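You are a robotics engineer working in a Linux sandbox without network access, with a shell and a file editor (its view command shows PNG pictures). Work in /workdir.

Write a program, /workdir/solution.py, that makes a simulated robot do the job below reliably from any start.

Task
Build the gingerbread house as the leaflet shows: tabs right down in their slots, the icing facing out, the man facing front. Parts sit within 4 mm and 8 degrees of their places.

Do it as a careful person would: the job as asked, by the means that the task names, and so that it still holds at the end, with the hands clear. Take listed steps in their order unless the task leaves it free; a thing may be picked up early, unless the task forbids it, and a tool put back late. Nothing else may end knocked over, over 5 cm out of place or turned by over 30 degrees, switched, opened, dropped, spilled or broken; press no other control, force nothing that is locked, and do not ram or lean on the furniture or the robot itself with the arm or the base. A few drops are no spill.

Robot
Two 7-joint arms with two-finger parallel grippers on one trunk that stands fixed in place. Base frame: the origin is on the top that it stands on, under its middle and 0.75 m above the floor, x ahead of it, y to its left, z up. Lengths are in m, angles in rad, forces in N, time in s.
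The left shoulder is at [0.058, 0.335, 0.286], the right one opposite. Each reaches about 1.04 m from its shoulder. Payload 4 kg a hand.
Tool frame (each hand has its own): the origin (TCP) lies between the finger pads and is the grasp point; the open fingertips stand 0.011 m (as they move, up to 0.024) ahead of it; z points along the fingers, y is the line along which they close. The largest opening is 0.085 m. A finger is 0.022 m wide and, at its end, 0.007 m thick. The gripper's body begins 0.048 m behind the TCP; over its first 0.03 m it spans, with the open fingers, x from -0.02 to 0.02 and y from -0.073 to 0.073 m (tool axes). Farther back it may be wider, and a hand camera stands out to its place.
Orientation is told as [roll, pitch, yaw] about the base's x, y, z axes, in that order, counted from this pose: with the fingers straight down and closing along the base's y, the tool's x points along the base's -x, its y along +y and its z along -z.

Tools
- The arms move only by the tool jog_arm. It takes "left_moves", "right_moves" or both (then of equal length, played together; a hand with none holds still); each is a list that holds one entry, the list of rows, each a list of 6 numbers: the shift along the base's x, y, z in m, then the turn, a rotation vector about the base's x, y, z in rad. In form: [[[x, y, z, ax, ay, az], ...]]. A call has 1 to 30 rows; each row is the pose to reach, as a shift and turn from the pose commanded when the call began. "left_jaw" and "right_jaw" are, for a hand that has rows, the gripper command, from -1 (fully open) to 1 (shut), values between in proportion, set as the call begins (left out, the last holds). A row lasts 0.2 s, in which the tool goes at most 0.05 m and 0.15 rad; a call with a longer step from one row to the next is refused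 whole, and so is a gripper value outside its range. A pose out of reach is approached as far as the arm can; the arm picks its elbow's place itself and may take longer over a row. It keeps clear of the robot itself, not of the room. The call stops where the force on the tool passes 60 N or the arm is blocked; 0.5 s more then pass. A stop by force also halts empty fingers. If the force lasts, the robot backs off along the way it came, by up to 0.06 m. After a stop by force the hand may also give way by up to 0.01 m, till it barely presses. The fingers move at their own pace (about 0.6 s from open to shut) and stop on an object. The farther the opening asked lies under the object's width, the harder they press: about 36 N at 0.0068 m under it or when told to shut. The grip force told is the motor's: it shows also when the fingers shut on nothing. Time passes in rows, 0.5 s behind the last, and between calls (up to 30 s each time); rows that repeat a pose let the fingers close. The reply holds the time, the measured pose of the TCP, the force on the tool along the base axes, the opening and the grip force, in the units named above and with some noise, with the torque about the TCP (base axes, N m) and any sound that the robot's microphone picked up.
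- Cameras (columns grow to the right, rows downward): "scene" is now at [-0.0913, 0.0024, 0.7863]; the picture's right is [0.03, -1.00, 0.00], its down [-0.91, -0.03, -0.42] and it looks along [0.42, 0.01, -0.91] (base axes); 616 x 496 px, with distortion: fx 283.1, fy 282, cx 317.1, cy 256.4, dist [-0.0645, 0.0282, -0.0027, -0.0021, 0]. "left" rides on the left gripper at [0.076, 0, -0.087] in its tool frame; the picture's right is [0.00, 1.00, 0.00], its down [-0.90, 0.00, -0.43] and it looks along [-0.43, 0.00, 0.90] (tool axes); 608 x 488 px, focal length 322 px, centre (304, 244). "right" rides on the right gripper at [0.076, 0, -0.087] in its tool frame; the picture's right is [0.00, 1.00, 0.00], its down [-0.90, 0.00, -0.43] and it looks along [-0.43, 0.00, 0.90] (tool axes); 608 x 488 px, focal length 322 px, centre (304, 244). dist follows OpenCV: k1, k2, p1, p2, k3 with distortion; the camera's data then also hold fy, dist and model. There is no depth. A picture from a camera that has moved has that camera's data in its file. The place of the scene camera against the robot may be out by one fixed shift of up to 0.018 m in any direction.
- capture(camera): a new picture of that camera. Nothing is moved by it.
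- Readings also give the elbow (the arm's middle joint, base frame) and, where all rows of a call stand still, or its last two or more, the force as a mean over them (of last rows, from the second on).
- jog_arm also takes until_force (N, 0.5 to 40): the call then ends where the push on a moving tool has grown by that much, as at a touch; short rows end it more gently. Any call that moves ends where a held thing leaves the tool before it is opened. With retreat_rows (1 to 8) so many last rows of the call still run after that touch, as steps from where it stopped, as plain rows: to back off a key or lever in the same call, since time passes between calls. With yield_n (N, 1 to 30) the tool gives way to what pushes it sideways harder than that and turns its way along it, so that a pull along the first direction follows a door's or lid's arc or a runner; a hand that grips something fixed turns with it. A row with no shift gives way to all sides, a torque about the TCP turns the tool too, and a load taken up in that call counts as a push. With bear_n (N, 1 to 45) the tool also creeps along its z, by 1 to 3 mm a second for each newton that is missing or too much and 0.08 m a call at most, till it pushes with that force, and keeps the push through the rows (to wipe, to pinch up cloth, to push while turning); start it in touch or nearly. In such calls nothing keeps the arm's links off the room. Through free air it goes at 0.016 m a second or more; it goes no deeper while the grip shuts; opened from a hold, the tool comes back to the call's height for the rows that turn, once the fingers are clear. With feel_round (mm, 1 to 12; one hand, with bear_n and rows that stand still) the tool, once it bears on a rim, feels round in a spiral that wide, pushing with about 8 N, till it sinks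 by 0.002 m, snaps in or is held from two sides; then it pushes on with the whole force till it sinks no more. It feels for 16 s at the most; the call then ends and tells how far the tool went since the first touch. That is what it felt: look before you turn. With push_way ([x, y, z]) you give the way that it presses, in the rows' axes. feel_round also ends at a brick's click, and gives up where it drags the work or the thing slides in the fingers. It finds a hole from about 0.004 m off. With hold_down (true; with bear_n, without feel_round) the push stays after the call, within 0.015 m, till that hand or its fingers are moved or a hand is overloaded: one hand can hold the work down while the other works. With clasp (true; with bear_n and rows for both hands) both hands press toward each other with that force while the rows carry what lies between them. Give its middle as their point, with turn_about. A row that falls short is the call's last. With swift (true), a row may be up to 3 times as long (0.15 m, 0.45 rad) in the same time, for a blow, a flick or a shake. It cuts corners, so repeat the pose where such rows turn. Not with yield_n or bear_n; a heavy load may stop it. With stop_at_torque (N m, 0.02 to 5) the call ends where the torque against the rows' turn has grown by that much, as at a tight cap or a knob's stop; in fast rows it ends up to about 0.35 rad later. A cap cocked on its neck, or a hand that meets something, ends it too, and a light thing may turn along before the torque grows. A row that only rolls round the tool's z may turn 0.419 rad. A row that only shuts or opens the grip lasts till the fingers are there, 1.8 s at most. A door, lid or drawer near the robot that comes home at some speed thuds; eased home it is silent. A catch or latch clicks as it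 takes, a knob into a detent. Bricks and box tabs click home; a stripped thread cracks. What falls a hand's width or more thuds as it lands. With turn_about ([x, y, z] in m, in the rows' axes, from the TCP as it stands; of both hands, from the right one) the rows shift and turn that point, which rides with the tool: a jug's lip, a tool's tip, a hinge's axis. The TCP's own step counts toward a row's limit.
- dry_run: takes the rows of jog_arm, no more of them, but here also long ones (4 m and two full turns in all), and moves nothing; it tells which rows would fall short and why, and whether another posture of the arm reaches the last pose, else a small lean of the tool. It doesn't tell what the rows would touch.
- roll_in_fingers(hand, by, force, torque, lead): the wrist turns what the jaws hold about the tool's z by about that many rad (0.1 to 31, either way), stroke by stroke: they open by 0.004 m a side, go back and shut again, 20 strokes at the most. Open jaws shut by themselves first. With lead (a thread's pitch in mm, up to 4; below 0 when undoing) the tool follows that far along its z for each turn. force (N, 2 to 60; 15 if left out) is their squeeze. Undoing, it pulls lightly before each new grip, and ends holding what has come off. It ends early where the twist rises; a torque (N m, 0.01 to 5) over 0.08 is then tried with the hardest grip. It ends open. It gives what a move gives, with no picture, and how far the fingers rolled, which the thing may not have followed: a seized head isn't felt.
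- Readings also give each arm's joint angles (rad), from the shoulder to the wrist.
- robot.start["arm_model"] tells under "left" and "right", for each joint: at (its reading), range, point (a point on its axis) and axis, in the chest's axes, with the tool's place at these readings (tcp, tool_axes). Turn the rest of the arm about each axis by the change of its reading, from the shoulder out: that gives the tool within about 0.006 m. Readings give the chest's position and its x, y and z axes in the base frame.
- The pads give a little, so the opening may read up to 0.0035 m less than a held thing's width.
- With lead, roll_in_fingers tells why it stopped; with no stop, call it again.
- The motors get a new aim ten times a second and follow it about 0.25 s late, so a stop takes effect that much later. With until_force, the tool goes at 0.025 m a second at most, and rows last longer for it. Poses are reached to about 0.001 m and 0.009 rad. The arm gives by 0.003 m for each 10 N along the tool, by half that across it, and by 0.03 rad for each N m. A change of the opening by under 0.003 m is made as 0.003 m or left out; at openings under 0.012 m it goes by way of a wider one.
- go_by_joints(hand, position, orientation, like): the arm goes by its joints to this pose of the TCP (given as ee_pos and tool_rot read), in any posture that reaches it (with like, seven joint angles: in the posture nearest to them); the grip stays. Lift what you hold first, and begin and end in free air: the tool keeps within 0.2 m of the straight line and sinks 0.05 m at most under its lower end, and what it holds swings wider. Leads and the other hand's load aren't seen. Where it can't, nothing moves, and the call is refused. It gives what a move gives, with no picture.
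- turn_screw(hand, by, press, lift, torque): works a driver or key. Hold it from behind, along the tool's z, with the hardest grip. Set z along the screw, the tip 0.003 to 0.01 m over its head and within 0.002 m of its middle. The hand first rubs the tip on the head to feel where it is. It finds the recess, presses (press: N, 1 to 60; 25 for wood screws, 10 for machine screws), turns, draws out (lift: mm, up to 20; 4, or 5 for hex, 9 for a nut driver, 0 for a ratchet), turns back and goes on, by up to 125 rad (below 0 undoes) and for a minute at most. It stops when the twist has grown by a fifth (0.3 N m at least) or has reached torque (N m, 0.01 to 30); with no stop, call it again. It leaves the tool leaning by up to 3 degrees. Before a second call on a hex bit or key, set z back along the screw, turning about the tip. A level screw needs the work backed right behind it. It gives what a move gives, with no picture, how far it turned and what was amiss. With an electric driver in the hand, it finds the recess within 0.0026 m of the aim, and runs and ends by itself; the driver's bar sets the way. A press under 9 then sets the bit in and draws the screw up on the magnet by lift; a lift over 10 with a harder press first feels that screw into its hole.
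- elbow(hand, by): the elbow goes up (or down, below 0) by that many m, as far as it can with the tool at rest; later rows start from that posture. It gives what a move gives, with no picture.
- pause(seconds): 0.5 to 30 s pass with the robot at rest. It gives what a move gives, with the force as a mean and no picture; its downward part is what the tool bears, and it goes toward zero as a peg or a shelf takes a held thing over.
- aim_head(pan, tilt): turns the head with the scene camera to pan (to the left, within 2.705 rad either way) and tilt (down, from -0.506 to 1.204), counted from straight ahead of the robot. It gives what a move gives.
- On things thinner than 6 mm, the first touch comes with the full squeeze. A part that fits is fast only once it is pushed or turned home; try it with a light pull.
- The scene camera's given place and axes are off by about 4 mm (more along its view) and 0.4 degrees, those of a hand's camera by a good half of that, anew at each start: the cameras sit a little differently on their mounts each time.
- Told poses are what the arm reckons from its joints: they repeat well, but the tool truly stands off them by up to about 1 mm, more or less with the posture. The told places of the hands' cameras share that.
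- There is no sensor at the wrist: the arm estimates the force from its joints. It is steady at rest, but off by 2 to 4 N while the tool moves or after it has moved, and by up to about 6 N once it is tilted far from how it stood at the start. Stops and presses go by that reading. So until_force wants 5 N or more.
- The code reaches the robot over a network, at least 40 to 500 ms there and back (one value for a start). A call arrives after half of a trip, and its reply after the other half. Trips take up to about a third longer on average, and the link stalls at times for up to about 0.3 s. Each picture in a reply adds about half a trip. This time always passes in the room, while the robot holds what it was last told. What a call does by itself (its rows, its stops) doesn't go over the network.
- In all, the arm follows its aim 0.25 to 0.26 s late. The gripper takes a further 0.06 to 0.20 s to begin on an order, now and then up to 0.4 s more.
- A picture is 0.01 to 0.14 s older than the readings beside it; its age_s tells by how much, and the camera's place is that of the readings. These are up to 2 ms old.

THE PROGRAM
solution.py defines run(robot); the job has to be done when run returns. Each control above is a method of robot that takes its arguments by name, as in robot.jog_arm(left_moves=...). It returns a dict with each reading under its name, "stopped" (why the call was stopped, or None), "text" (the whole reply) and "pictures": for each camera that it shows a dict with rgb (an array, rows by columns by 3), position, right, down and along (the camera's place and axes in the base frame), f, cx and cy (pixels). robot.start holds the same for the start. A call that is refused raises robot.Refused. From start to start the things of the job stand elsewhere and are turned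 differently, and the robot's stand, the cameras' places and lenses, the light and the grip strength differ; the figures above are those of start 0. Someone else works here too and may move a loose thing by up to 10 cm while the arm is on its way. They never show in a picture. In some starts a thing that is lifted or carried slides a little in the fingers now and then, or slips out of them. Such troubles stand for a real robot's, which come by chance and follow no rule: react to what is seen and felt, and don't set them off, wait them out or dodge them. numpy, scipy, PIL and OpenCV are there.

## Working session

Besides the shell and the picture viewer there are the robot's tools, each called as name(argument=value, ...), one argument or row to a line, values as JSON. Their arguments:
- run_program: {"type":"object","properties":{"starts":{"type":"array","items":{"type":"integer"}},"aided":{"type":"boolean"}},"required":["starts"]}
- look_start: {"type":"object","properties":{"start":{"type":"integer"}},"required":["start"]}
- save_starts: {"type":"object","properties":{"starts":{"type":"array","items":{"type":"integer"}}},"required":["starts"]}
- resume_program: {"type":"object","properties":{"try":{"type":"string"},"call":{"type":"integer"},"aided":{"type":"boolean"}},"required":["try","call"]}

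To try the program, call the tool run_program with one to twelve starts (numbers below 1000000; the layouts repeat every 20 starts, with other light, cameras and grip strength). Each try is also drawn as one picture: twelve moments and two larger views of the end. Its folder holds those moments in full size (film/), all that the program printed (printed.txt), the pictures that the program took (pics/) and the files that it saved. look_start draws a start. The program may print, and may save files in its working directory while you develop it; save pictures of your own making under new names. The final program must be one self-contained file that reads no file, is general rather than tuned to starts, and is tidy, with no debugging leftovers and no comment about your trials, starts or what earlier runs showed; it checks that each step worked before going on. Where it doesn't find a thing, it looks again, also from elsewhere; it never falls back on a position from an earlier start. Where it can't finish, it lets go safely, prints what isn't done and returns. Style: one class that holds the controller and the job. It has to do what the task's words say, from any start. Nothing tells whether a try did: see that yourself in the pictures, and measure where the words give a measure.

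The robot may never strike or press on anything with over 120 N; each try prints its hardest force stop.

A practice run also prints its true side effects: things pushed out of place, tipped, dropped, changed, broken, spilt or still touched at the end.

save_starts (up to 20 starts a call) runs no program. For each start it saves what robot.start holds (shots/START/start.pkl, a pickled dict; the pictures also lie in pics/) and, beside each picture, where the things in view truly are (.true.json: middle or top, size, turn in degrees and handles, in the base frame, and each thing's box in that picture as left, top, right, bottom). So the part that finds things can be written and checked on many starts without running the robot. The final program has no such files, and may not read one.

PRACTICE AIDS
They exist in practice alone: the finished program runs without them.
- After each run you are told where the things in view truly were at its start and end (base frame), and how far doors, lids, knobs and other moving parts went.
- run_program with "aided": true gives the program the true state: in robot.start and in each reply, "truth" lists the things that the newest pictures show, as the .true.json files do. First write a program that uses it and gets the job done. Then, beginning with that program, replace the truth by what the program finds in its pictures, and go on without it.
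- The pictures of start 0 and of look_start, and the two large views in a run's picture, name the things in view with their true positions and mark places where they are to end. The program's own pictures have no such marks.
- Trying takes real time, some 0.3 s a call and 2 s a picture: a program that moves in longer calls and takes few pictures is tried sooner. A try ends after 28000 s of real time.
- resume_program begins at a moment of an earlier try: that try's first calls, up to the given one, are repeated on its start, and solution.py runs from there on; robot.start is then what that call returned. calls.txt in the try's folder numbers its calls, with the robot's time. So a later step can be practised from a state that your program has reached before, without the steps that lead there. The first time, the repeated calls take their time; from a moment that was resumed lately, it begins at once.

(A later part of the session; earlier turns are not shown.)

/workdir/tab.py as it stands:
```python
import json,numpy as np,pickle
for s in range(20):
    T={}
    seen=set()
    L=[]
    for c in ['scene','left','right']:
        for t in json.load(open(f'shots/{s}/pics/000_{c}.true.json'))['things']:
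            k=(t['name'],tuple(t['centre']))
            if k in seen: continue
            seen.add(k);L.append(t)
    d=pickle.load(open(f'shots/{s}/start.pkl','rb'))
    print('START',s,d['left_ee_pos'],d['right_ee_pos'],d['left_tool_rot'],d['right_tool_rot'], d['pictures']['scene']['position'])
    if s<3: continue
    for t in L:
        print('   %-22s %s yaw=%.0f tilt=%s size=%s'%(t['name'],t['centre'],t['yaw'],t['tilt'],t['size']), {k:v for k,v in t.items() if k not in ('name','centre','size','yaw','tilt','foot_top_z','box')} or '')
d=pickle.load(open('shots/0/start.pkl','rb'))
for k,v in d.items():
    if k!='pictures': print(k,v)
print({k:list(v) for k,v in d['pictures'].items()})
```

View /workdir/m0.png

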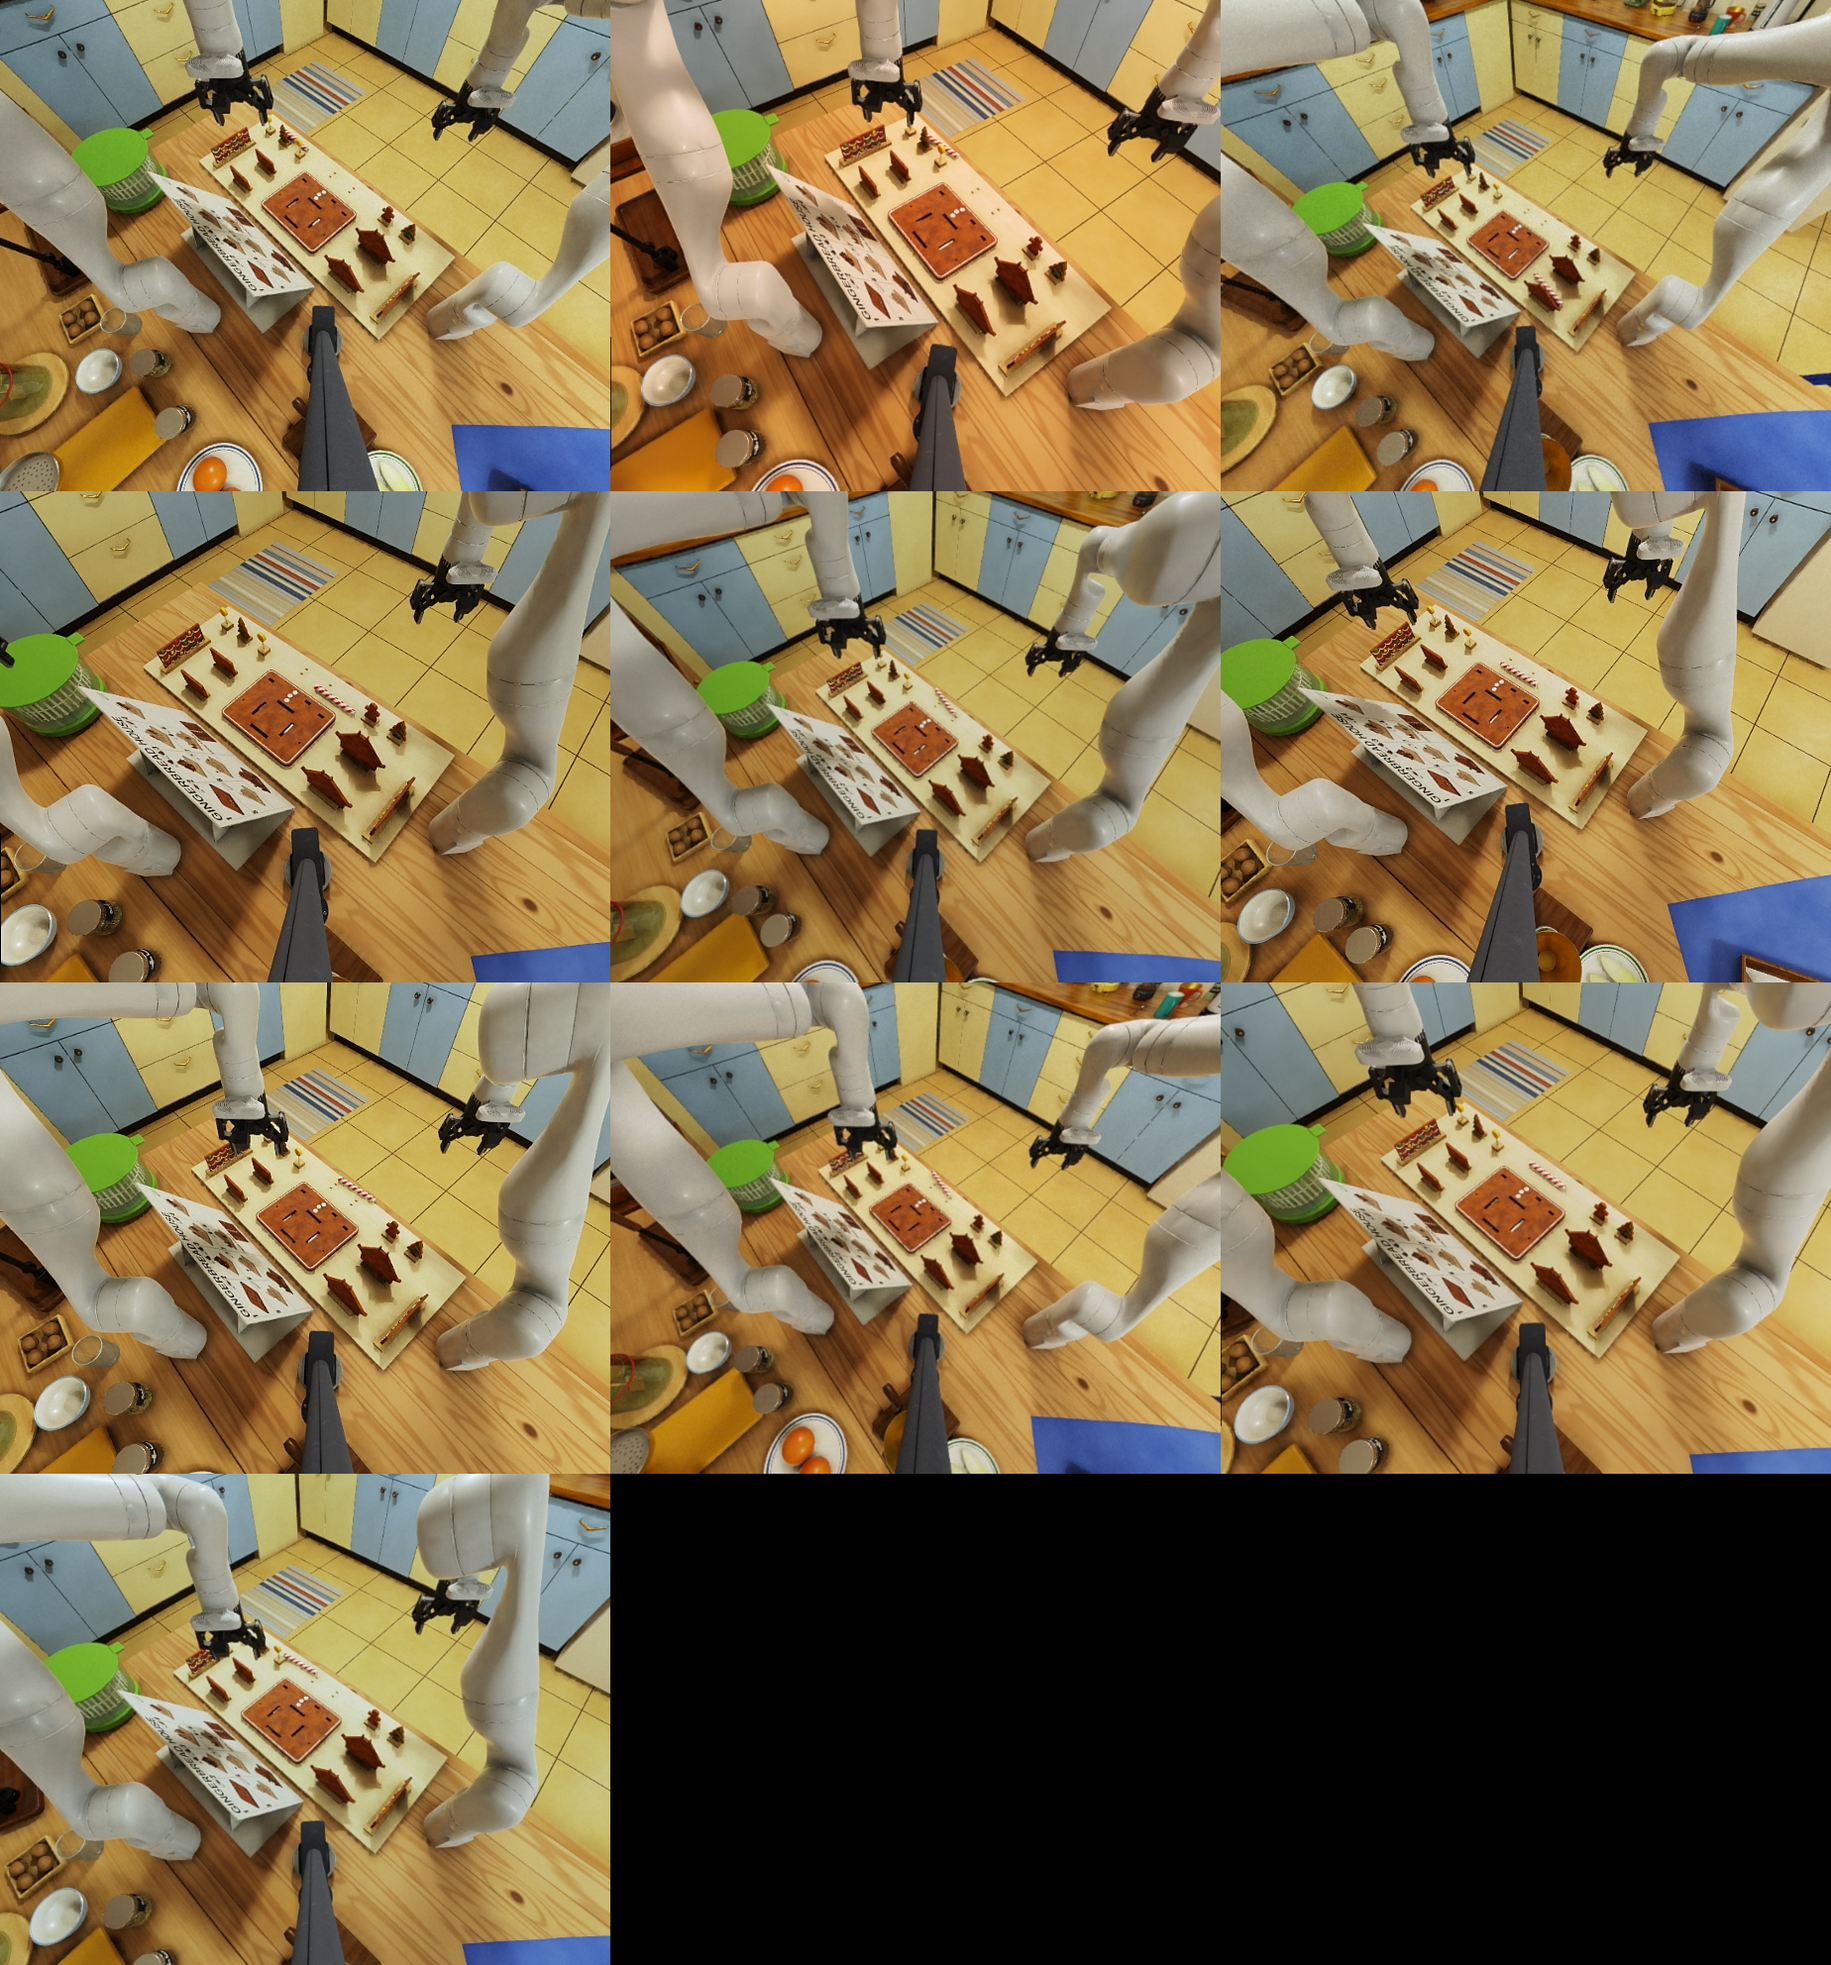

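View /workdir/m1.png

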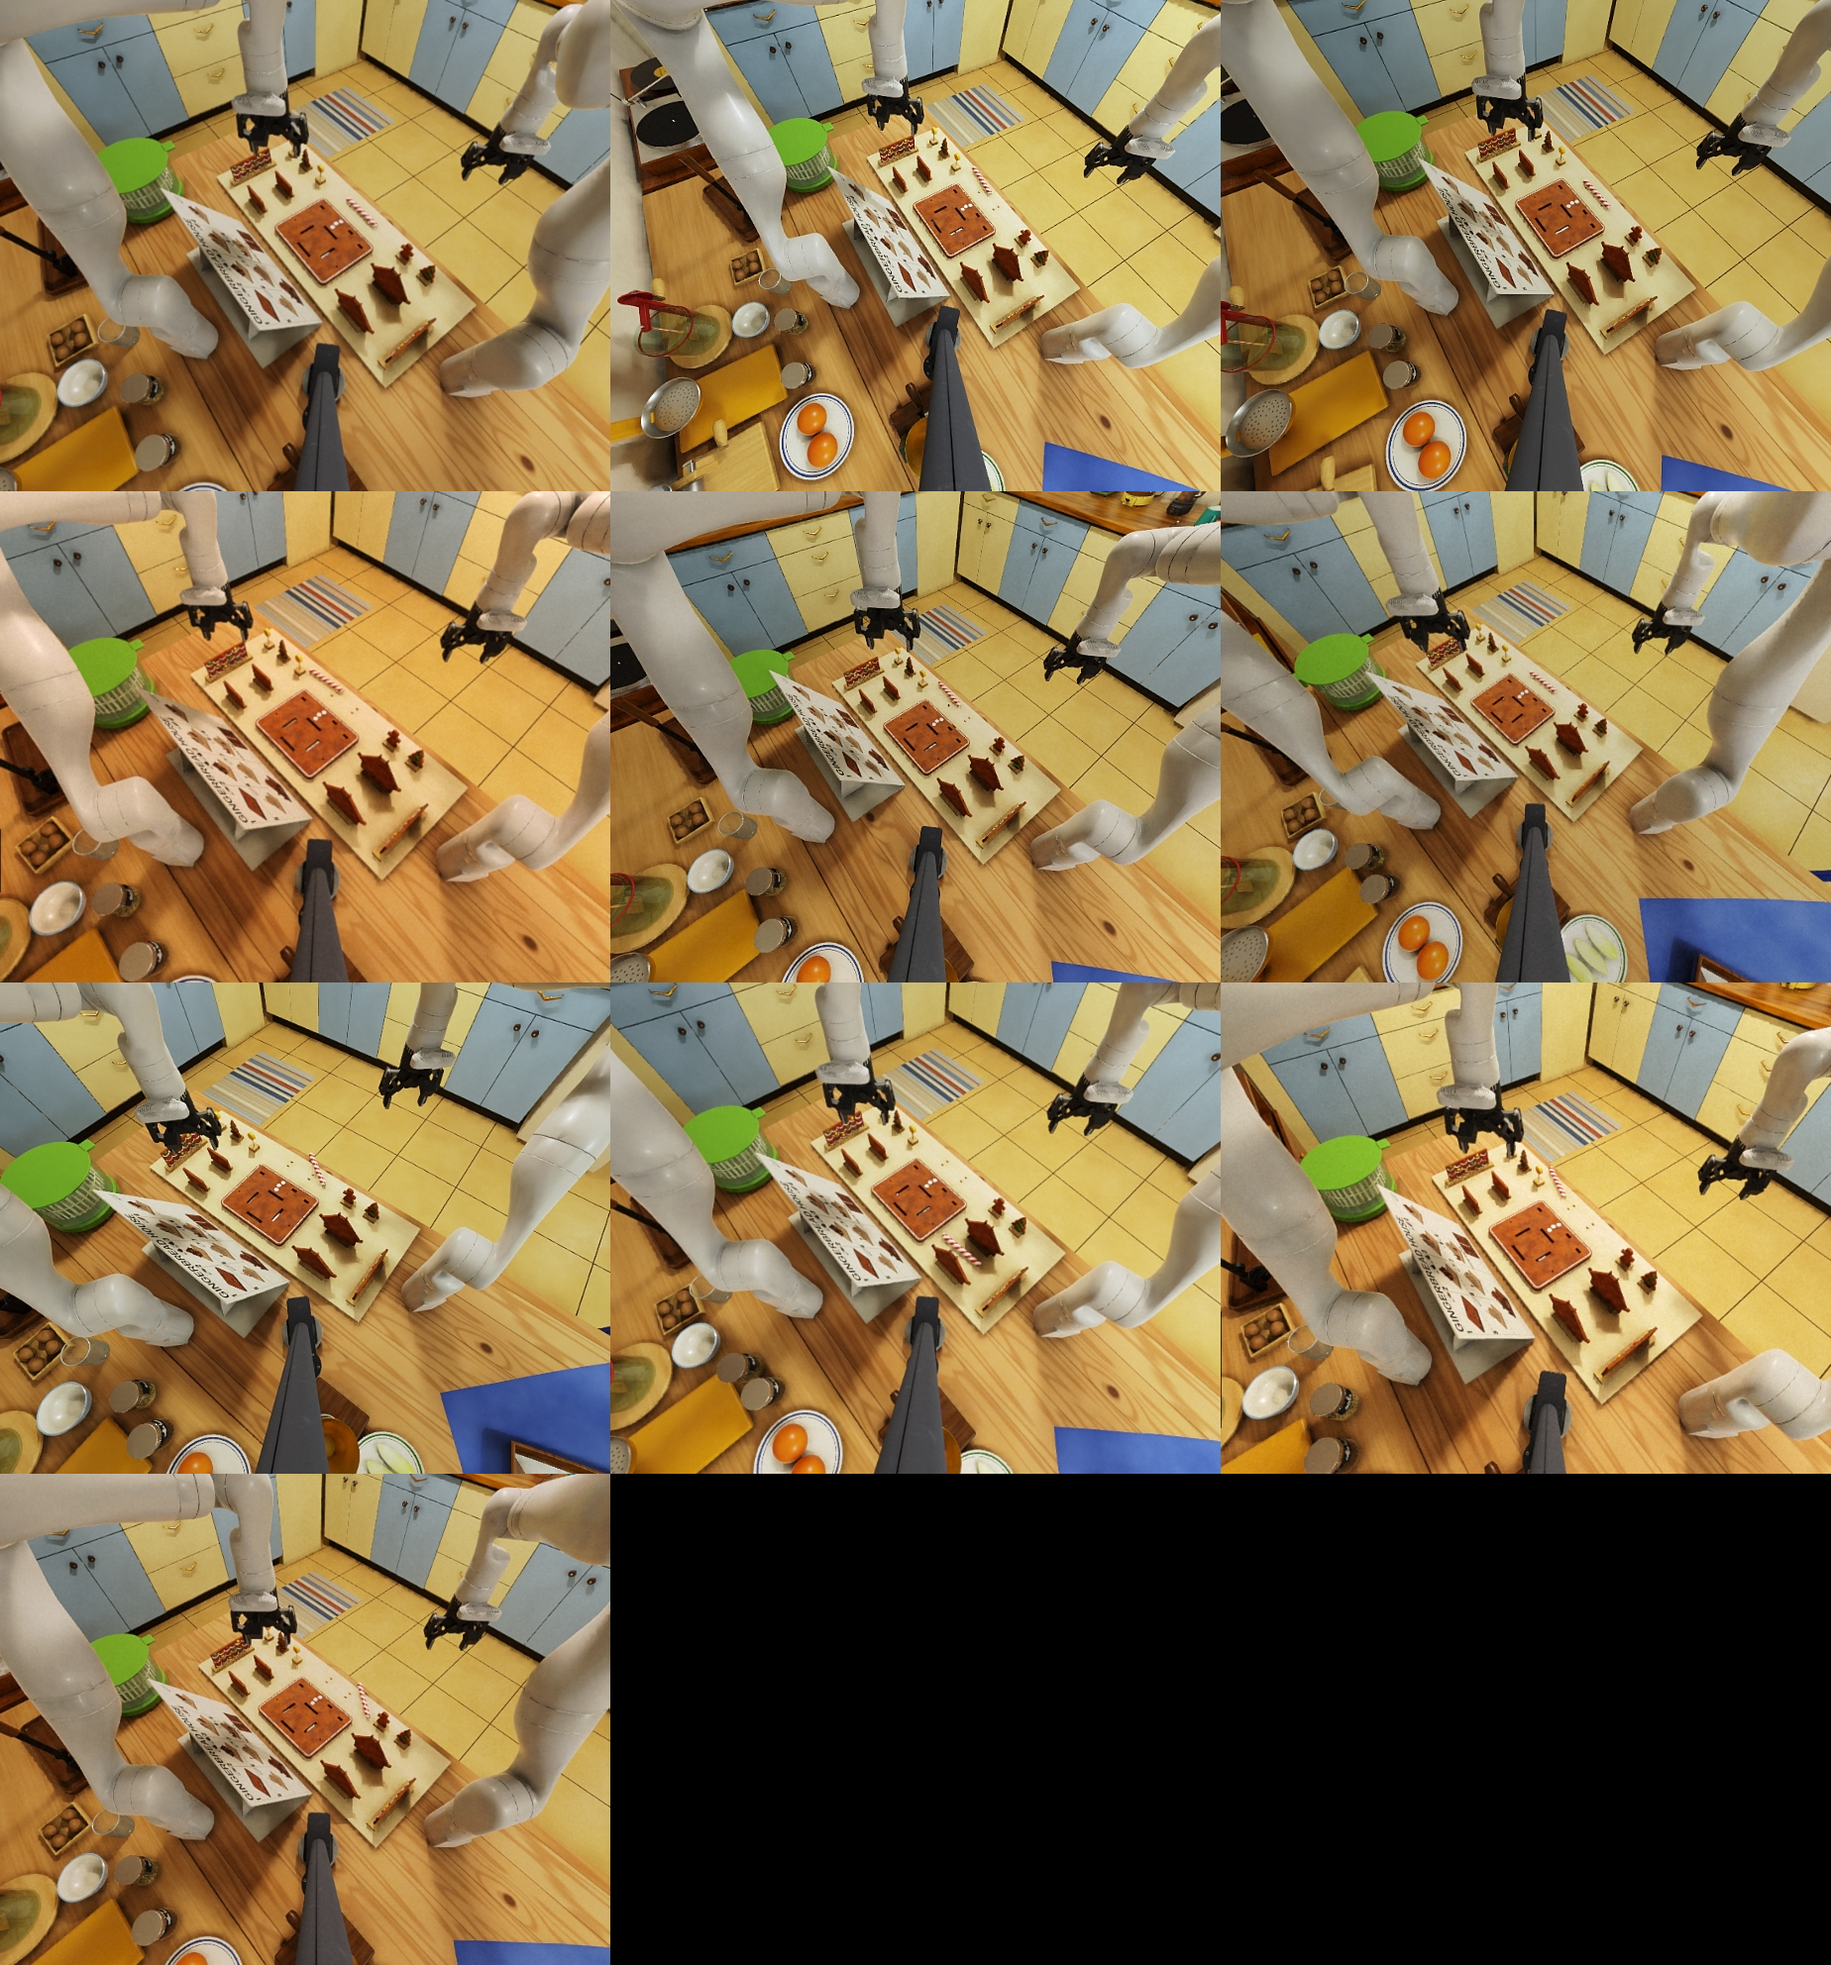

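```bash
cd /workdir; sed -i "s/t\['yaw'\],t\['tilt'\],t\['size'\]/t.get('yaw',999),t.get('tilt'),t.get('size')/" tab.py; python3 tab.py | grep -E "START|ground|board|candy|leaflet";  python3 tab.py | tail -32; python3 tab.py | grep -vE "START|candy|leaflet" | grep '^   ' | sort | uniq -c
```

```text
START 0 [0.4201, 0.1878, 0.3489] [0.4988, -0.3355, 0.2451] [-0.002, -0.002, 0.0] [-0.002, -0.002, -0.002] [-0.0913  0.0024  0.7863]
START 1 [0.5063, 0.1973, 0.2757] [0.4987, -0.3353, 0.2761] [0.002, 0.0, 0.0] [0.0, 0.0, 0.0] [-0.0868  0.0124  0.7908]
START 2 [0.4254, 0.1739, 0.34] [0.4988, -0.3357, 0.2439] [0.0, 0.0, 0.0] [0.0, 0.0, 0.0] [-0.0841 -0.0047  0.7925]
START 3 [0.4199, 0.6383, 0.2619] [0.4995, -0.3353, 0.2439] [0.0, 0.0, 0.0] [0.0, 0.0, 0.0] [-0.087  -0.0055  0.7899]
   candy stick            [0.445, -0.102, 0.02] yaw=44 tilt=13 size=[0.14, 0.016, 0.016] 
START 4 [0.424, 0.1777, 0.3601] [0.4988, -0.3354, 0.2441] [-0.002, -0.002, 0.0] [0.0, 0.0, 0.0] [-0.0828  0.0022  0.7936]
   candy stick            [0.566, -0.055, 0.02] yaw=30 tilt=13 size=[0.14, 0.016, 0.016] 
   gingerbread leaflet    [0.23, 0.237, 0.133] yaw=45 tilt=0 size=[0.42, 0.193, 0.265] 
   gingerbread ground     [0.407, 0.053, 0.019] yaw=45 tilt=0 size=[0.25, 0.2, 0.014] 
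   gingerbread work board [0.435, 0.032, 0.013] yaw=45 tilt=0 size=[0.86, 0.35, 0.026] 
START 5 [0.4919, 0.23, 0.2719] [0.4987, -0.3348, 0.2726] [0.0, 0.002, -0.001] [0.0, 0.0, 0.0] [-0.0919 -0.0096  0.7863]
   candy stick            [0.498, -0.051, 0.02] yaw=-134 tilt=8 size=[0.14, 0.016, 0.016] 
   gingerbread leaflet    [0.23, 0.237, 0.133] yaw=45 tilt=0 size=[0.42, 0.193, 0.265] 
   gingerbread ground     [0.407, 0.053, 0.019] yaw=45 tilt=0 size=[0.25, 0.2, 0.014] 
   gingerbread work board [0.435, 0.032, 0.013] yaw=45 tilt=0 size=[0.86, 0.35, 0.026] 
START 6 [0.4308, 0.1614, 0.2842] [0.4991, -0.3356, 0.2442] [-0.002, 0.002, 0.0] [0.0, -0.002, 0.0] [-0.0831  0.0038  0.7933]
   candy stick            [0.542, -0.097, 0.02] yaw=52 tilt=13 size=[0.14, 0.016, 0.016] 
   gingerbread ground     [0.407, 0.053, 0.019] yaw=45 tilt=0 size=[0.25, 0.2, 0.014] 
   gingerbread leaflet    [0.23, 0.237, 0.133] yaw=45 tilt=0 size=[0.42, 0.193, 0.265] 
   gingerbread work board [0.435, 0.032, 0.013] yaw=45 tilt=0 size=[0.86, 0.35, 0.026] 
START 7 [0.4254, 0.1754, 0.3168] [0.4988, -0.3353, 0.2442] [-0.002, -0.002, 0.0] [0.0, 0.0, 0.0] [-0.084   0.0049  0.7926]
   candy stick            [0.604, -0.02, 0.02] yaw=-150 tilt=13 size=[0.14, 0.016, 0.016] 
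   gingerbread leaflet    [0.265, 0.272, 0.133] yaw=45 tilt=0 size=[0.42, 0.193, 0.265] 
   gingerbread ground     [0.442, 0.088, 0.019] yaw=45 tilt=0 size=[0.25, 0.2, 0.014] 
   gingerbread work board [0.47, 0.067, 0.013] yaw=45 tilt=0 size=[0.86, 0.35, 0.026] 
START 8 [0.4197, 0.1876, 0.3569] [0.499, -0.3353, 0.2443] [0.0, 0.0, 0.0] [0.0, 0.0, 0.0] [-0.0867 -0.002   0.7901]
   candy stick            [0.524, -0.057, 0.02] yaw=45 tilt=5 size=[0.14, 0.016, 0.016] 
   gingerbread leaflet    [0.23, 0.237, 0.133] yaw=45 tilt=0 size=[0.42, 0.193, 0.265] 
   gingerbread ground     [0.407, 0.053, 0.019] yaw=45 tilt=0 size=[0.25, 0.2, 0.014] 
   gingerbread work board [0.435, 0.032, 0.013] yaw=45 tilt=0 size=[0.86, 0.35, 0.026] 
START 9 [0.4293, 0.164, 0.2654] [0.4988, -0.3352, 0.266] [0.002, 0.002, -0.002] [0.002, -0.002, 0.0] [-0.0836 -0.0031  0.7928]
   candy stick            [0.622, 0.02, 0.02] yaw=-130 tilt=13 size=[0.14, 0.016, 0.016] 
   gingerbread ground     [0.407, 0.053, 0.019] yaw=45 tilt=0 size=[0.25, 0.2, 0.014] 
   gingerbread leaflet    [0.23, 0.237, 0.133] yaw=45 tilt=0 size=[0.42, 0.193, 0.265] 
   gingerbread work board [0.435, 0.032, 0.013] yaw=45 tilt=0 size=[0.86, 0.35, 0.026] 
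START 10 [0.4277, 0.1696, 0.3235] [0.4993, -0.3361, 0.2439] [0.0, 0.0, 0.0] [0.004, -0.004, -0.005] [-0.0848  0.0105  0.7925]
   candy stick            [0.524, -0.057, 0.02] yaw=45 tilt=5 size=[0.14, 0.016, 0.016] 
   gingerbread leaflet    [0.227, 0.239, 0.133] yaw=46 tilt=0 size=[0.42, 0.193, 0.265] 
   gingerbread ground     [0.407, 0.053, 0.019] yaw=45 tilt=0 size=[0.25, 0.2, 0.014] 
   gingerbread work board [0.435, 0.032, 0.013] yaw=45 tilt=0 size=[0.86, 0.35, 0.026] 
START 11 [0.4816, 0.2521, 0.2931] [0.4989, -0.3357, 0.2442] [0.0, -0.002, 0.0] [0.0, -0.002, 0.0] [-0.0934  0.0171  0.7863]
   candy stick            [0.602, -0.018, 0.02] yaw=36 tilt=1 size=[0.14, 0.016, 0.016] 
   gingerbread leaflet    [0.216, 0.221, 0.133] yaw=45 tilt=0 size=[0.42, 0.193, 0.265] 
   gingerbread ground     [0.407, 0.053, 0.019] yaw=45 tilt=0 size=[0.25, 0.2, 0.014] 
   gingerbread work board [0.435, 0.032, 0.013] yaw=45 tilt=0 size=[0.86, 0.35, 0.026] 
START 12 [0.4179, 0.1916, 0.3137] [0.4989, -0.3353, 0.2442] [0.0, 0.0, 0.0] [0.0, 0.0, 0.0] [-0.0925  0.0156  0.7868]
   candy stick            [0.524, -0.057, 0.02] yaw=45 tilt=5 size=[0.14, 0.016, 0.016] 
   gingerbread leaflet    [0.227, 0.232, 0.133] yaw=45 tilt=0 size=[0.42, 0.193, 0.265] 
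   gingerbread ground     [0.407, 0.053, 0.019] yaw=45 tilt=0 size=[0.25, 0.2, 0.014] 
   gingerbread work board [0.435, 0.032, 0.013] yaw=45 tilt=0 size=[0.86, 0.35, 0.026] 
START 13 [0.5284, 0.2601, 0.2522] [0.4992, -0.335, 0.2445] [0.0, 0.0, 0.0] [0.0, 0.0, 0.0] [-0.0827  0.0042  0.7938]
   candy stick            [0.606, 0.003, 0.02] yaw=51 tilt=13 size=[0.14, 0.016, 0.016] 
   gingerbread ground     [0.407, 0.053, 0.019] yaw=45 tilt=0 size=[0.25, 0.2, 0.014] 
   gingerbread leaflet    [0.23, 0.237, 0.133] yaw=45 tilt=0 size=[0.42, 0.193, 0.265] 
   gingerbread work board [0.435, 0.032, 0.013] yaw=45 tilt=0 size=[0.86, 0.35, 0.026] 
START 14 [0.4365, 0.1447, 0.357] [0.4986, -0.3356, 0.2446] [-0.003, 0.0, 0.0] [-0.001, -0.002, 0.002] [-0.0835  0.0088  0.7934]
   candy stick            [0.601, -0.016, 0.02] yaw=-142 tilt=4 size=[0.14, 0.016, 0.016] 
   gingerbread leaflet    [0.3, 0.312, 0.133] yaw=45 tilt=0 size=[0.42, 0.193, 0.265] 
   gingerbread ground     [0.407, 0.053, 0.019] yaw=45 tilt=0 size=[0.25, 0.2, 0.014] 
   gingerbread work board [0.435, 0.032, 0.013] yaw=45 tilt=0 size=[0.86, 0.35, 0.026] 
START 15 [0.3969, 0.232, 0.3286] [0.4989, -0.3354, 0.2441] [0.0, 0.0, 0.0] [0.0, 0.0, 0.0] [-0.0885  0.0013  0.7885]
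   candy stick            [0.559, -0.022, 0.02] yaw=45 tilt=5 size=[0.14, 0.016, 0.016] 
   gingerbread leaflet    [0.265, 0.272, 0.133] yaw=45 tilt=0 size=[0.42, 0.193, 0.265] 
   gingerbread ground     [0.442, 0.088, 0.019] yaw=45 tilt=0 size=[0.25, 0.2, 0.014] 
   gingerbread work board [0.47, 0.067, 0.013] yaw=45 tilt=0 size=[0.86, 0.35, 0.026] 
START 16 [0.4163, 0.1944, 0.2756] [0.4991, -0.3359, 0.2752] [0.0, 0.0, -0.002] [0.0, 0.0, 0.002] [-0.0905 -0.0095  0.7874]
   candy stick            [0.516, -0.113, 0.02] yaw=10 tilt=13 size=[0.14, 0.016, 0.016] 
   gingerbread leaflet    [0.225, 0.234, 0.133] yaw=45 tilt=0 size=[0.42, 0.193, 0.265] 
   gingerbread ground     [0.407, 0.053, 0.019] yaw=45 tilt=0 size=[0.25, 0.2, 0.014] 
   gingerbread work board [0.435, 0.032, 0.013] yaw=45 tilt=0 size=[0.86, 0.35, 0.026] 
START 17 [0.426, 0.1736, 0.3034] [0.4987, -0.3355, 0.2447] [0.0, 0.0, 0.0] [-0.001, 0.0, 0.0] [-0.0904  0.005   0.7871]
   candy stick            [0.238, -0.085, 0.02] yaw=-129 tilt=13 size=[0.14, 0.016, 0.016] 
   gingerbread leaflet    [0.23, 0.237, 0.133] yaw=45 tilt=0 size=[0.42, 0.193, 0.265] 
   gingerbread ground     [0.407, 0.053, 0.019] yaw=45 tilt=0 size=[0.25, 0.2, 0.014] 
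   gingerbread work board [0.435, 0.032, 0.013] yaw=45 tilt=0 size=[0.86, 0.35, 0.026] 
START 18 [0.4173, 0.1934, 0.3604] [0.499, -0.3356, 0.244] [0.0, 0.0, 0.0] [0.0, -0.002, 0.002] [-0.078   0.0137  0.7997]
   candy stick            [0.687, 0.067, 0.02] yaw=-154 tilt=13 size=[0.14, 0.016, 0.016] 
   gingerbread leaflet    [0.255, 0.267, 0.133] yaw=43 tilt=0 size=[0.42, 0.193, 0.265] 
   gingerbread ground     [0.442, 0.088, 0.019] yaw=45 tilt=0 size=[0.25, 0.2, 0.014] 
   gingerbread work board [0.47, 0.067, 0.013] yaw=45 tilt=0 size=[0.86, 0.35, 0.026] 
START 19 [0.4389, 0.1361, 0.2986] [0.4984, -0.3348, 0.2439] [-0.002, 0.0, 0.0] [0.002, 0.002, 0.0] [-0.0832  0.0028  0.7932]
   candy stick            [0.469, -0.141, 0.02] yaw=9 tilt=13 size=[0.14, 0.016, 0.016] 
   gingerbread ground     [0.407, 0.053, 0.019] yaw=45 tilt=0 size=[0.25, 0.2, 0.014] 
   gingerbread work board [0.435, 0.032, 0.013] yaw=45 tilt=0 size=[0.86, 0.35, 0.026] 
   gingerbread leaflet    [0.23, 0.237, 0.133] yaw=45 tilt=0 size=[0.42, 0.193, 0.265] 
right_tool_rot: [-0.002, -0.002, -0.002]
right_ft_force: [0.0, 0.0, 0.0]
right_ft_torque: [0.0, 0.0, 0.0]
right_gripper_width: 0.0852
right_grasp_force: 0.0
right_joint angles: [-0.71, 0.63, -1.162, 1.588, 0.595, 1.319, 2.604]
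right_elbow: [0.239, -0.496, 0.6291]
chest position: [0.0001, 0.0, 0.2855]
chest axes: [[1.0, 0.0, 0.0], [0.0, 1.0, 0.0], [0.0, 0.0, 1.0]]
head pan, tilt: [0.033, 1.134]
t 0.0
left_ee_pos [0.4201, 0.1878, 0.3489]
left_tool_rot [-0.002, -0.002, 0.0]
left_ft_force [0.0, 0.0, 0.0]
left_ft_torque [0.0, 0.0, 0.0]
left_gripper_width 0.0852
left_grasp_force 0.0
left_joint angles [-0.361, 0.314, -1.004, 1.501, 0.264, 1.471, 2.496]
left_elbow [0.1742, 0.3821, 0.688]
right_ee_pos [0.4988, -0.3355, 0.2451]
right_tool_rot [-0.002, -0.002, -0.002]
right_ft_force [0.0, 0.0, 0.0]
right_ft_torque [0.0, 0.0, 0.0]
right_gripper_width 0.0852
right_grasp_force 0.0
right_joint angles [-0.71, 0.63, -1.162, 1.588, 0.595, 1.319, 2.604]
right_elbow [0.239, -0.496, 0.6291]
chest position [0.0001, 0.0, 0.2855]
chest axes [[1.0, 0.0, 0.0], [0.0, 1.0, 0.0], [0.0, 0.0, 1.0]]
head pan, tilt [0.033, 1.134]
arm_model {'left': {'at': [-0.36111, 0.31329, -1.00426, 1.50011, 0.26424, 1.47096, 2.49495], 'range': [[-3.05433, 3.05433], [-2.19911, 2.19911], [-3.05433, 3.05433], [0.03491, 2.53073], [-3.05433, 3.05433], [-2.04204, 2.04204], [-3.05433, 3.05433]], 'point': [[0.06, 0.33, -0.1283], [0.0581, 0.335, 0.0], [0.1165, 0.3639, 0.2002], [0.1736, 0.3818, 0.402], [0.3356, 0.2518, 0.3832], [0.4196, 0.1881, 0.3729], [0.4197, 0.1878, 0.2054]], 'axis': [[0.0, 0.0, -1.0], [-0.3534, 0.9355, 0.0], [0.2884, 0.1089, 0.9513], [0.5613, 0.7857, -0.2601], [0.7942, -0.5997, -0.0978], [0.6026, 0.798, -0.0002], [0.0013, -0.0013, -1.0]], 'slides': [False, False, False, False, False, False, False], 'tcp': [0.4199, 0.1876, 0.0634], 'tool_axes': [[-1.0, 0.0001, -0.0013], [0.0001, 1.0, -0.0013], [0.0013, -0.0013, -1.0]]}, 'right': {'at': [-0.70983, 0.63059, -1.16326, 1.58877, 0.59516, 1.31929, 2.60421], 'range': [[-3.05433, 3.05433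], [-2.19911, 2.19911], [-3.05433, 3.05433], [0.03491, 2.53073], [-3.05433, 3.05433], [-2.04204, 2.04204], [-3.05433, 3.05433]], 'point': [[0.06, -0.33, -0.1283], [0.0565, -0.3341, 0.0], [0.1464, -0.4198, 0.17], [0.2386, -0.4956, 0.3433], [0.4102, -0.3875, 0.295], [0.4984, -0.335, 0.2688], [0.4986, -0.3351, 0.1013]], 'axis': [[0.0, 0.0, 1.0], [0.6518, 0.7584, 0.0], [-0.4472, 0.3843, -0.8077], [-0.3041, 0.7839, 0.5413], [-0.833, -0.4945, 0.2482], [-0.511, 0.8596, -0.0022], [-0.0018, 0.0015, 1.0]], 'slides': [False, False, False, False, False, False, False], 'tcp': [0.4988, -0.3353, -0.0407], 'tool_axes': [[-1.0, 0.001, -0.0018], [0.001, 1.0, -0.0015], [0.0018, -0.0015, -1.0]]}}
{'scene': ['position', 'right', 'down', 'along', 'f', 'cx', 'cy', 'fy', 'dist', 'model', 'age_s', 'rgb'], 'right': ['position', 'right', 'down', 'along', 'f', 'cx', 'cy', 'age_s', 'rgb'], 'left': ['position', 'right', 'down', 'along', 'f', 'cx', 'cy', 'age_s', 'rgb']}
     14    door gable             [0.263, -0.143, 0.076] yaw=45 tilt=0 size=[0.149, 0.011, 0.128] 
      3    door gable             [0.298, -0.107, 0.076] yaw=45 tilt=0 size=[0.149, 0.011, 0.128] 
     14    gingerbread fir        [0.315, -0.251, 0.054] yaw=45 tilt=0 size=[0.052, 0.008, 0.084] 
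      3    gingerbread fir        [0.35, -0.216, 0.054] yaw=45 tilt=0 size=[0.052, 0.008, 0.084] 
     14    gingerbread fir        [0.704, 0.152, 0.054] yaw=45 tilt=0 size=[0.052, 0.008, 0.084] 
      3    gingerbread fir        [0.739, 0.187, 0.054] yaw=45 tilt=0 size=[0.052, 0.008, 0.084] 
     13    gingerbread ground     [0.407, 0.053, 0.019] yaw=45 tilt=0 size=[0.25, 0.2, 0.014] 
      3    gingerbread ground     [0.442, 0.088, 0.019] yaw=45 tilt=0 size=[0.25, 0.2, 0.014] 
     14    gingerbread man        [0.376, -0.192, 0.05] yaw=45 tilt=0 size=[0.044, 0.011, 0.076] 
      3    gingerbread man        [0.411, -0.157, 0.05] yaw=45 tilt=0 size=[0.044, 0.011, 0.076] 
     14    gingerbread roof       [0.121, -0.197, 0.05] yaw=135 tilt=0 size=[0.15, 0.01, 0.076] 
      3    gingerbread roof       [0.157, -0.162, 0.05] yaw=135 tilt=0 size=[0.15, 0.01, 0.076] 
     14    gingerbread roof       [0.646, 0.328, 0.05] yaw=-45 tilt=0 size=[0.15, 0.01, 0.076] 
      3    gingerbread roof       [0.681, 0.363, 0.05] yaw=-45 tilt=0 size=[0.15, 0.01, 0.076] 
     14    gingerbread wall       [0.507, 0.278, 0.043] yaw=45 tilt=0 size=[0.09, 0.011, 0.062] 
      3    gingerbread wall       [0.542, 0.314, 0.043] yaw=45 tilt=0 size=[0.09, 0.011, 0.062] 
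     14    gingerbread wall       [0.581, 0.204, 0.043] yaw=45 tilt=0 size=[0.09, 0.011, 0.062] 
      3    gingerbread wall       [0.616, 0.239, 0.043] yaw=45 tilt=0 size=[0.09, 0.011, 0.062] 
     13    gingerbread work board [0.435, 0.032, 0.013] yaw=45 tilt=0 size=[0.86, 0.35, 0.026] 
      3    gingerbread work board [0.47, 0.067, 0.013] yaw=45 tilt=0 size=[0.86, 0.35, 0.026] 
     13    lollipop               [0.643, 0.092, 0.049] yaw=45 tilt=0 size=[0.028, 0.01, 0.074] 
      1    lollipop               [0.645, 0.093, 0.049] yaw=45 tilt=2 size=[0.028, 0.01, 0.074] 
      3    lollipop               [0.679, 0.127, 0.049] yaw=45 tilt=0 size=[0.028, 0.01, 0.074] 
     13    lollipop               [0.76, 0.209, 0.049] yaw=45 tilt=0 size=[0.028, 0.01, 0.074] 
      1    lollipop               [0.761, 0.209, 0.049] yaw=45 tilt=2 size=[0.028, 0.01, 0.074] 
      3    lollipop               [0.796, 0.244, 0.049] yaw=45 tilt=0 size=[0.028, 0.01, 0.074] 
      1    nutcracker             [0.23, 0.835, 0.041] yaw=132 tilt=0 size=[0.15, 0.34, 0.082] 
      1    salad spinner          [0.5, 0.667, 0.079] yaw=45 tilt=0 size=[0.249, 0.239, 0.158] 
      1    spinner basket         [0.499, 0.654, 0.08] yaw=999 tilt=None size=None {'moves': 'turns', 'axis': [0.0, 0.0, 1.0], 'pivot': [0.499, 0.654, 0.05], 'now': -0.0, 'shut_open': [0.0, 360.0]}
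      4    spinner lid            [0.503, 0.649, 0.156] yaw=999 tilt=None size=None {'handles': [[0.593, 0.56, 0.156]], 'moves': 'turns', 'axis': [-0.71, -0.71, 0.0], 'pivot': [0.412, 0.74, 0.155], 'now': -0.0, 'shut_open': [0.0, 100.0]}
     14    window gable           [0.173, -0.053, 0.076] yaw=45 tilt=0 size=[0.149, 0.008, 0.128] 
      3    window gable           [0.209, -0.018, 0.076] yaw=45 tilt=0 size=[0.149, 0.008, 0.128] 
```

```bash
mkdir -p /workdir/dev; cd /workdir; cat > dev/lib0.py <<'E'
import numpy as np, pickle, json
from scipy.spatial.transform import Rotation as Rot
R0=np.diag([-1.,1.,-1.])
def rz(a): return Rot.from_rotvec([0,0,a]).as_matrix()
def ry(a): return Rot.from_rotvec([0,a,0]).as_matrix()
def rx(a): return Rot.from_rotvec([a,0,0]).as_matrix()
class Dev:
    def __init__(s,robot):
        s.r=robot; s.last=dict(robot.start); s.log=[]
        s.cmd={h:s.pose(h) for h in ('left','right')}
    def pose(s,h):
        return np.array(s.last[h+'_ee_pos']), Rot.from_euler('xyz',s.last[h+'_tool_rot']).as_matrix()@R0
    def note(s,rep):
        s.last.update(rep); return rep
    def go(s,h,p,R,step=0.04,astep=0.13,jaw=None,hold=1,**kw):
        p0,Ra=s.cmd[h]; p=np.array(p,float)
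        rv=Rot.from_matrix(R@Ra.T).as_rotvec()
        n=max(1,int(np.ceil(max(np.linalg.norm(p-p0)/step,np.linalg.norm(rv)/astep))))
        if n>28:
            s.go(h,(p+p0)/2,Rot.from_rotvec(rv/2).as_matrix()@Ra,step,astep,jaw,0,**kw)
            return s.go(h,p,R,step,astep,jaw,hold,**kw)
        rows=[list(map(float,np.r_[(p-p0)*k/n,rv*k/n])) for k in list(range(1,n+1))+[n]*hold]
        a={h+'_moves':[rows]}
        if jaw is not None: a[h+'_jaw']=jaw
        rep=s.note(s.r.jog_arm(**a,**kw))
        q,Q=s.pose(h)
        e=np.linalg.norm(q-p); ea=np.linalg.norm(Rot.from_matrix(Q@R.T).as_rotvec())
        if rep['stopped'] or e>0.004 or ea>0.03:
            print('SHORT',rep['text']); s.cmd[h]=(q,Q)
        else: s.cmd[h]=(p,R)
        print(h,'t',rep['t'],'err %.4f %.4f'%(e,ea),rep[h+'_joint angles'],rep[h+'_elbow'],list(rep.get('pictures',{})))
        return rep
    def jgo(s,h,p,R,like=None):
        o=Rot.from_matrix(R@R0.T).as_euler('xyz')
        kw={} if like is None else {'like':list(map(float,like))}
        try:
            rep=s.note(s.r.go_by_joints(hand=h,position=list(map(float,p)),orientation=list(map(float,o)),**kw))
        except s.r.Refused as e:
            print('REFUSED',e); return
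        print(rep['text'])
        s.cmd[h]=s.pose(h)
        return rep
    def cap(s,c,tag=''):
        rep=s.r.capture(camera=c)
        s.log.append(dict(tag=tag,cam=c,pic=rep['pictures'][c],state={k:v for k,v in s.last.items() if k not in('pictures','arm_model')},rep={k:v for k,v in rep.items() if k!='pictures'}))
        return rep
    def save(s):
        pickle.dump(s.log,open('log.pkl','wb'))
BO=np.array([0.435,0.032,0]); BR=rz(np.pi/4)
def B(u,v,z): return BO+BR@np.array([u,v,z])
def camtool(c,yaw,pitch_down):
    # tool pose with the camera at c, heading yaw, looking pitch_down below level
    R=rz(yaw)@ry(-(np.pi/2-np.arctan2(.43,.9)-pitch_down))@R0
    return np.array(c)-R@np.array([0.076,0,-0.087]),R
E
cat dev/lib0.py > solution.py; cat >> solution.py <<'E'
def run(robot):
    d=Dev(robot); D=np.radians
    p,R=d.cmd['left']
    rep=d.go('left',B(0.1,0,0.33),rz(D(70))@R0)
    print(rep['text']); print({k:v for k,v in rep.items() if k not in('pictures','text')})
    d.go('left',B(0.0,0,0.33),rz(D(135))@R0)
    rep=d.cap('left','top')
    print(rep['text']); print({k:v for k,v in rep.items() if k not in('pictures','text')})
    d.go('left',*camtool(B(0,0.02,0.33),D(135),D(45)))
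    d.cap('left','leaf')
    for u in (0.12,0,-0.12):
        d.go('left',*camtool(B(u,0.12,0.32),D(135),D(45)))
        d.cap('left','leaf')
    for u in (-0.12,0,0.12):
        d.go('left',*camtool(B(u,0.07,0.2),D(135),D(40)))
        d.cap('left','leaf')
    d.save()
E
```

```text
(no output)
```

run_program(
  starts=[8],
  aided=true,
)

```text
start 8: the program ran to its end; ended at 17 s after 17 calls; force stops 0; side effects: none; picture: runs/002_start8/film.png
truly, at the start (base frame, m): door gable middle [0.263, -0.143, 0.076], turned 45.0 degrees; window gable middle [0.173, -0.053, 0.076], turned 45.0 degrees; gingerbread wall middle [0.581, 0.204, 0.043], turned 45.0 degrees; gingerbread wall middle [0.507, 0.278, 0.043], turned 45.0 degrees; gingerbread fir middle [0.315, -0.251, 0.054], turned 45.0 degrees; gingerbread fir middle [0.704, 0.152, 0.054], turned 45.0 degrees; gingerbread man middle [0.376, -0.192, 0.05], turned 45.0 degrees; gingerbread roof middle [0.121, -0.197, 0.05], turned 135.0 degrees; gingerbread roof middle [0.646, 0.328, 0.05], turned -45.0 degrees; candy stick middle [0.524, -0.057, 0.02], turned 45.0 degrees; lollipop middle [0.643, 0.092, 0.049], turned 45.0 degrees; lollipop middle [0.76, 0.209, 0.049], turned 45.0 degrees; gingerbread leaflet middle [0.23, 0.237, 0.133], turned 45.0 degrees; gingerbread ground middle [0.407, 0.053, 0.019], turned 45.0 degrees; gingerbread work board middle [0.435, 0.032, 0.013], turned 45.0 degrees
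truly, at the end (base frame, m): door gable middle [0.263, -0.143, 0.076], turned 45.0 degrees; window gable middle [0.173, -0.053, 0.076], turned 45.0 degrees; gingerbread wall middle [0.581, 0.204, 0.043], turned 45.0 degrees; gingerbread wall middle [0.507, 0.278, 0.043], turned 45.0 degrees; gingerbread fir middle [0.315, -0.251, 0.054], turned 45.0 degrees; gingerbread fir middle [0.704, 0.152, 0.054], turned 45.0 degrees; gingerbread man middle [0.376, -0.192, 0.05], turned 45.0 degrees; gingerbread roof middle [0.121, -0.197, 0.05], turned 135.0 degrees; gingerbread roof middle [0.646, 0.328, 0.05], turned -45.0 degrees; candy stick middle [0.524, -0.057, 0.02], turned 45.0 degrees; lollipop middle [0.643, 0.092, 0.049], turned 45.0 degrees; lollipop middle [0.76, 0.209, 0.049], turned 45.0 degrees; gingerbread leaflet middle [0.23, 0.237, 0.133], turned 45.0 degrees; gingerbread ground middle [0.407, 0.053, 0.019], turned 45.0 degrees; gingerbread work board middle [0.435, 0.032, 0.013], turned 45.0 degrees; spinner lid middle [0.503, 0.649, 0.156], turned to -0.0 degrees (shut 0.0, open 100.0)
truly, parts that move: spinner lid turns from 0 (shut) to 100 (open) degrees: -0 at the start, -0 to -0 on the way, -0 at the end; coffee mill crank turns from 0 (shut) to 360 (open) degrees: -0 at the start, -0 to -0 on the way, -0 at the end
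]}, {'name': 'gingerbread wall', 'centre': [0.507, 0.278, 0.043], 'size': [0.09, 0.011, 0.062], 'yaw': 45.0, 'tilt': 0, 'foot_top_z': [0.012, 0.075]}, {'name': 'gingerbread fir', 'centre': [0.315, -0.251, 0.054], 'size': [0.052, 0.008, 0.084], 'yaw': 45.0, 'tilt': 0, 'foot_top_z': [0.012, 0.097]}, {'name': 'gingerbread fir', 'centre': [0.704, 0.152, 0.054], 'size': [0.052, 0.008, 0.084], 'yaw': 45.0, 'tilt': 0, 'foot_top_z': [0.012, 0.097]}, {'name': 'gingerbread man', 'centre': [0.376, -0.192, 0.05], 'size': [0.044, 0.011, 0.076], 'yaw': 45.0, 'tilt': 0, 'foot_top_z': [0.012, 0.088]}, {'name': 'gingerbread roof', 'centre': [0.121, -0.197, 0.05], 'size': [0.15, 0.01, 0.076], 'yaw': 135.0, 'tilt': 0, 'foot_top_z': [0.012, 0.088]}, {'name': 'gingerbread roof', 'centre': [0.646, 0.328, 0.05], 'size': [0.15, 0.01, 0.076], 'yaw': -45.0, 'tilt': 0, 'foot_top_z': [0.012, 0.088]}, {'name': 'candy stick', 'centre': [0.524, -0.057, 0.02], 'size': [0.14, 0.016, 0.016], 'yaw': 45.0, 'tilt': 5, 'foot_top_z': [0.011, 0.029]}, {'name': 'lollipop', 'centre': [0.643, 0.092, 0.049], 'size': [0.028, 0.01, 0.074], 'yaw': 45.0, 'tilt': 0, 'foot_top_z': [0.012, 0.086]}, {'name': 'lollipop', 'centre': [0.76, 0.209, 0.049], 'size': [0.028, 0.01, 0.074], 'yaw': 45.0, 'tilt': 0, 'foot_top_z': [0.012, 0.086]}, {'name': 'gingerbread ground', 'centre': [0.407, 0.053, 0.019], 'size': [0.25, 0.2, 0.014], 'yaw': 45.0, 'tilt': 0, 'foot_top_z': [0.012, 0.026]}, {'name': 'gingerbread work board', 'centre': [0.435, 0.032, 0.013], 'size': [0.86, 0.35, 0.026], 'yaw': 45.0, 'tilt': 0, 'foot_top_z': [0.0, 0.026]}, {'name': 'gingerbread leaflet', 'centre': [0.23, 0.237, 0.133], 'size': [0.42, 0.193, 0.265], 'yaw': 45.0, 'tilt': 0, 'foot_top_z': [0.0, 0.265]}]}
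left t 7.3 err 0.0006 0.0062 [0.59, 0.408, -0.103, 1.51, 0.066, 1.562, 0.079] [0.2011, 0.2421, 0.6721] []
left t 9.1 err 0.0005 0.0035 [0.312, 0.276, -0.017, 1.74, 0.15, 1.433, 0.408] [0.1709, 0.3001, 0.6907] []
left t 10.9 err 0.0005 0.0019 [0.518, 0.202, -0.134, 1.843, 0.07, 1.435, 0.108] [0.1349, 0.2931, 0.698] []
left t 12.4 err 0.0007 0.0019 [0.744, 0.215, -0.267, 1.834, -0.019, 1.431, -0.223] [0.1292, 0.2742, 0.6971] []
left t 14.1 err 0.0006 0.0036 [0.789, 0.529, -0.208, 1.819, 0.021, 1.223, -0.222] [0.213, 0.184, 0.6501] []
left t 15.6 err 0.0004 0.0054 [0.557, 0.518, -0.14, 1.824, 0.112, 1.23, 0.026] [0.2391, 0.2251, 0.652] []
left t 17.2 err 0.0009 0.0059 [0.344, 0.569, -0.073, 1.719, 0.197, 1.262, 0.267] [0.275, 0.2592, 0.64] []
```

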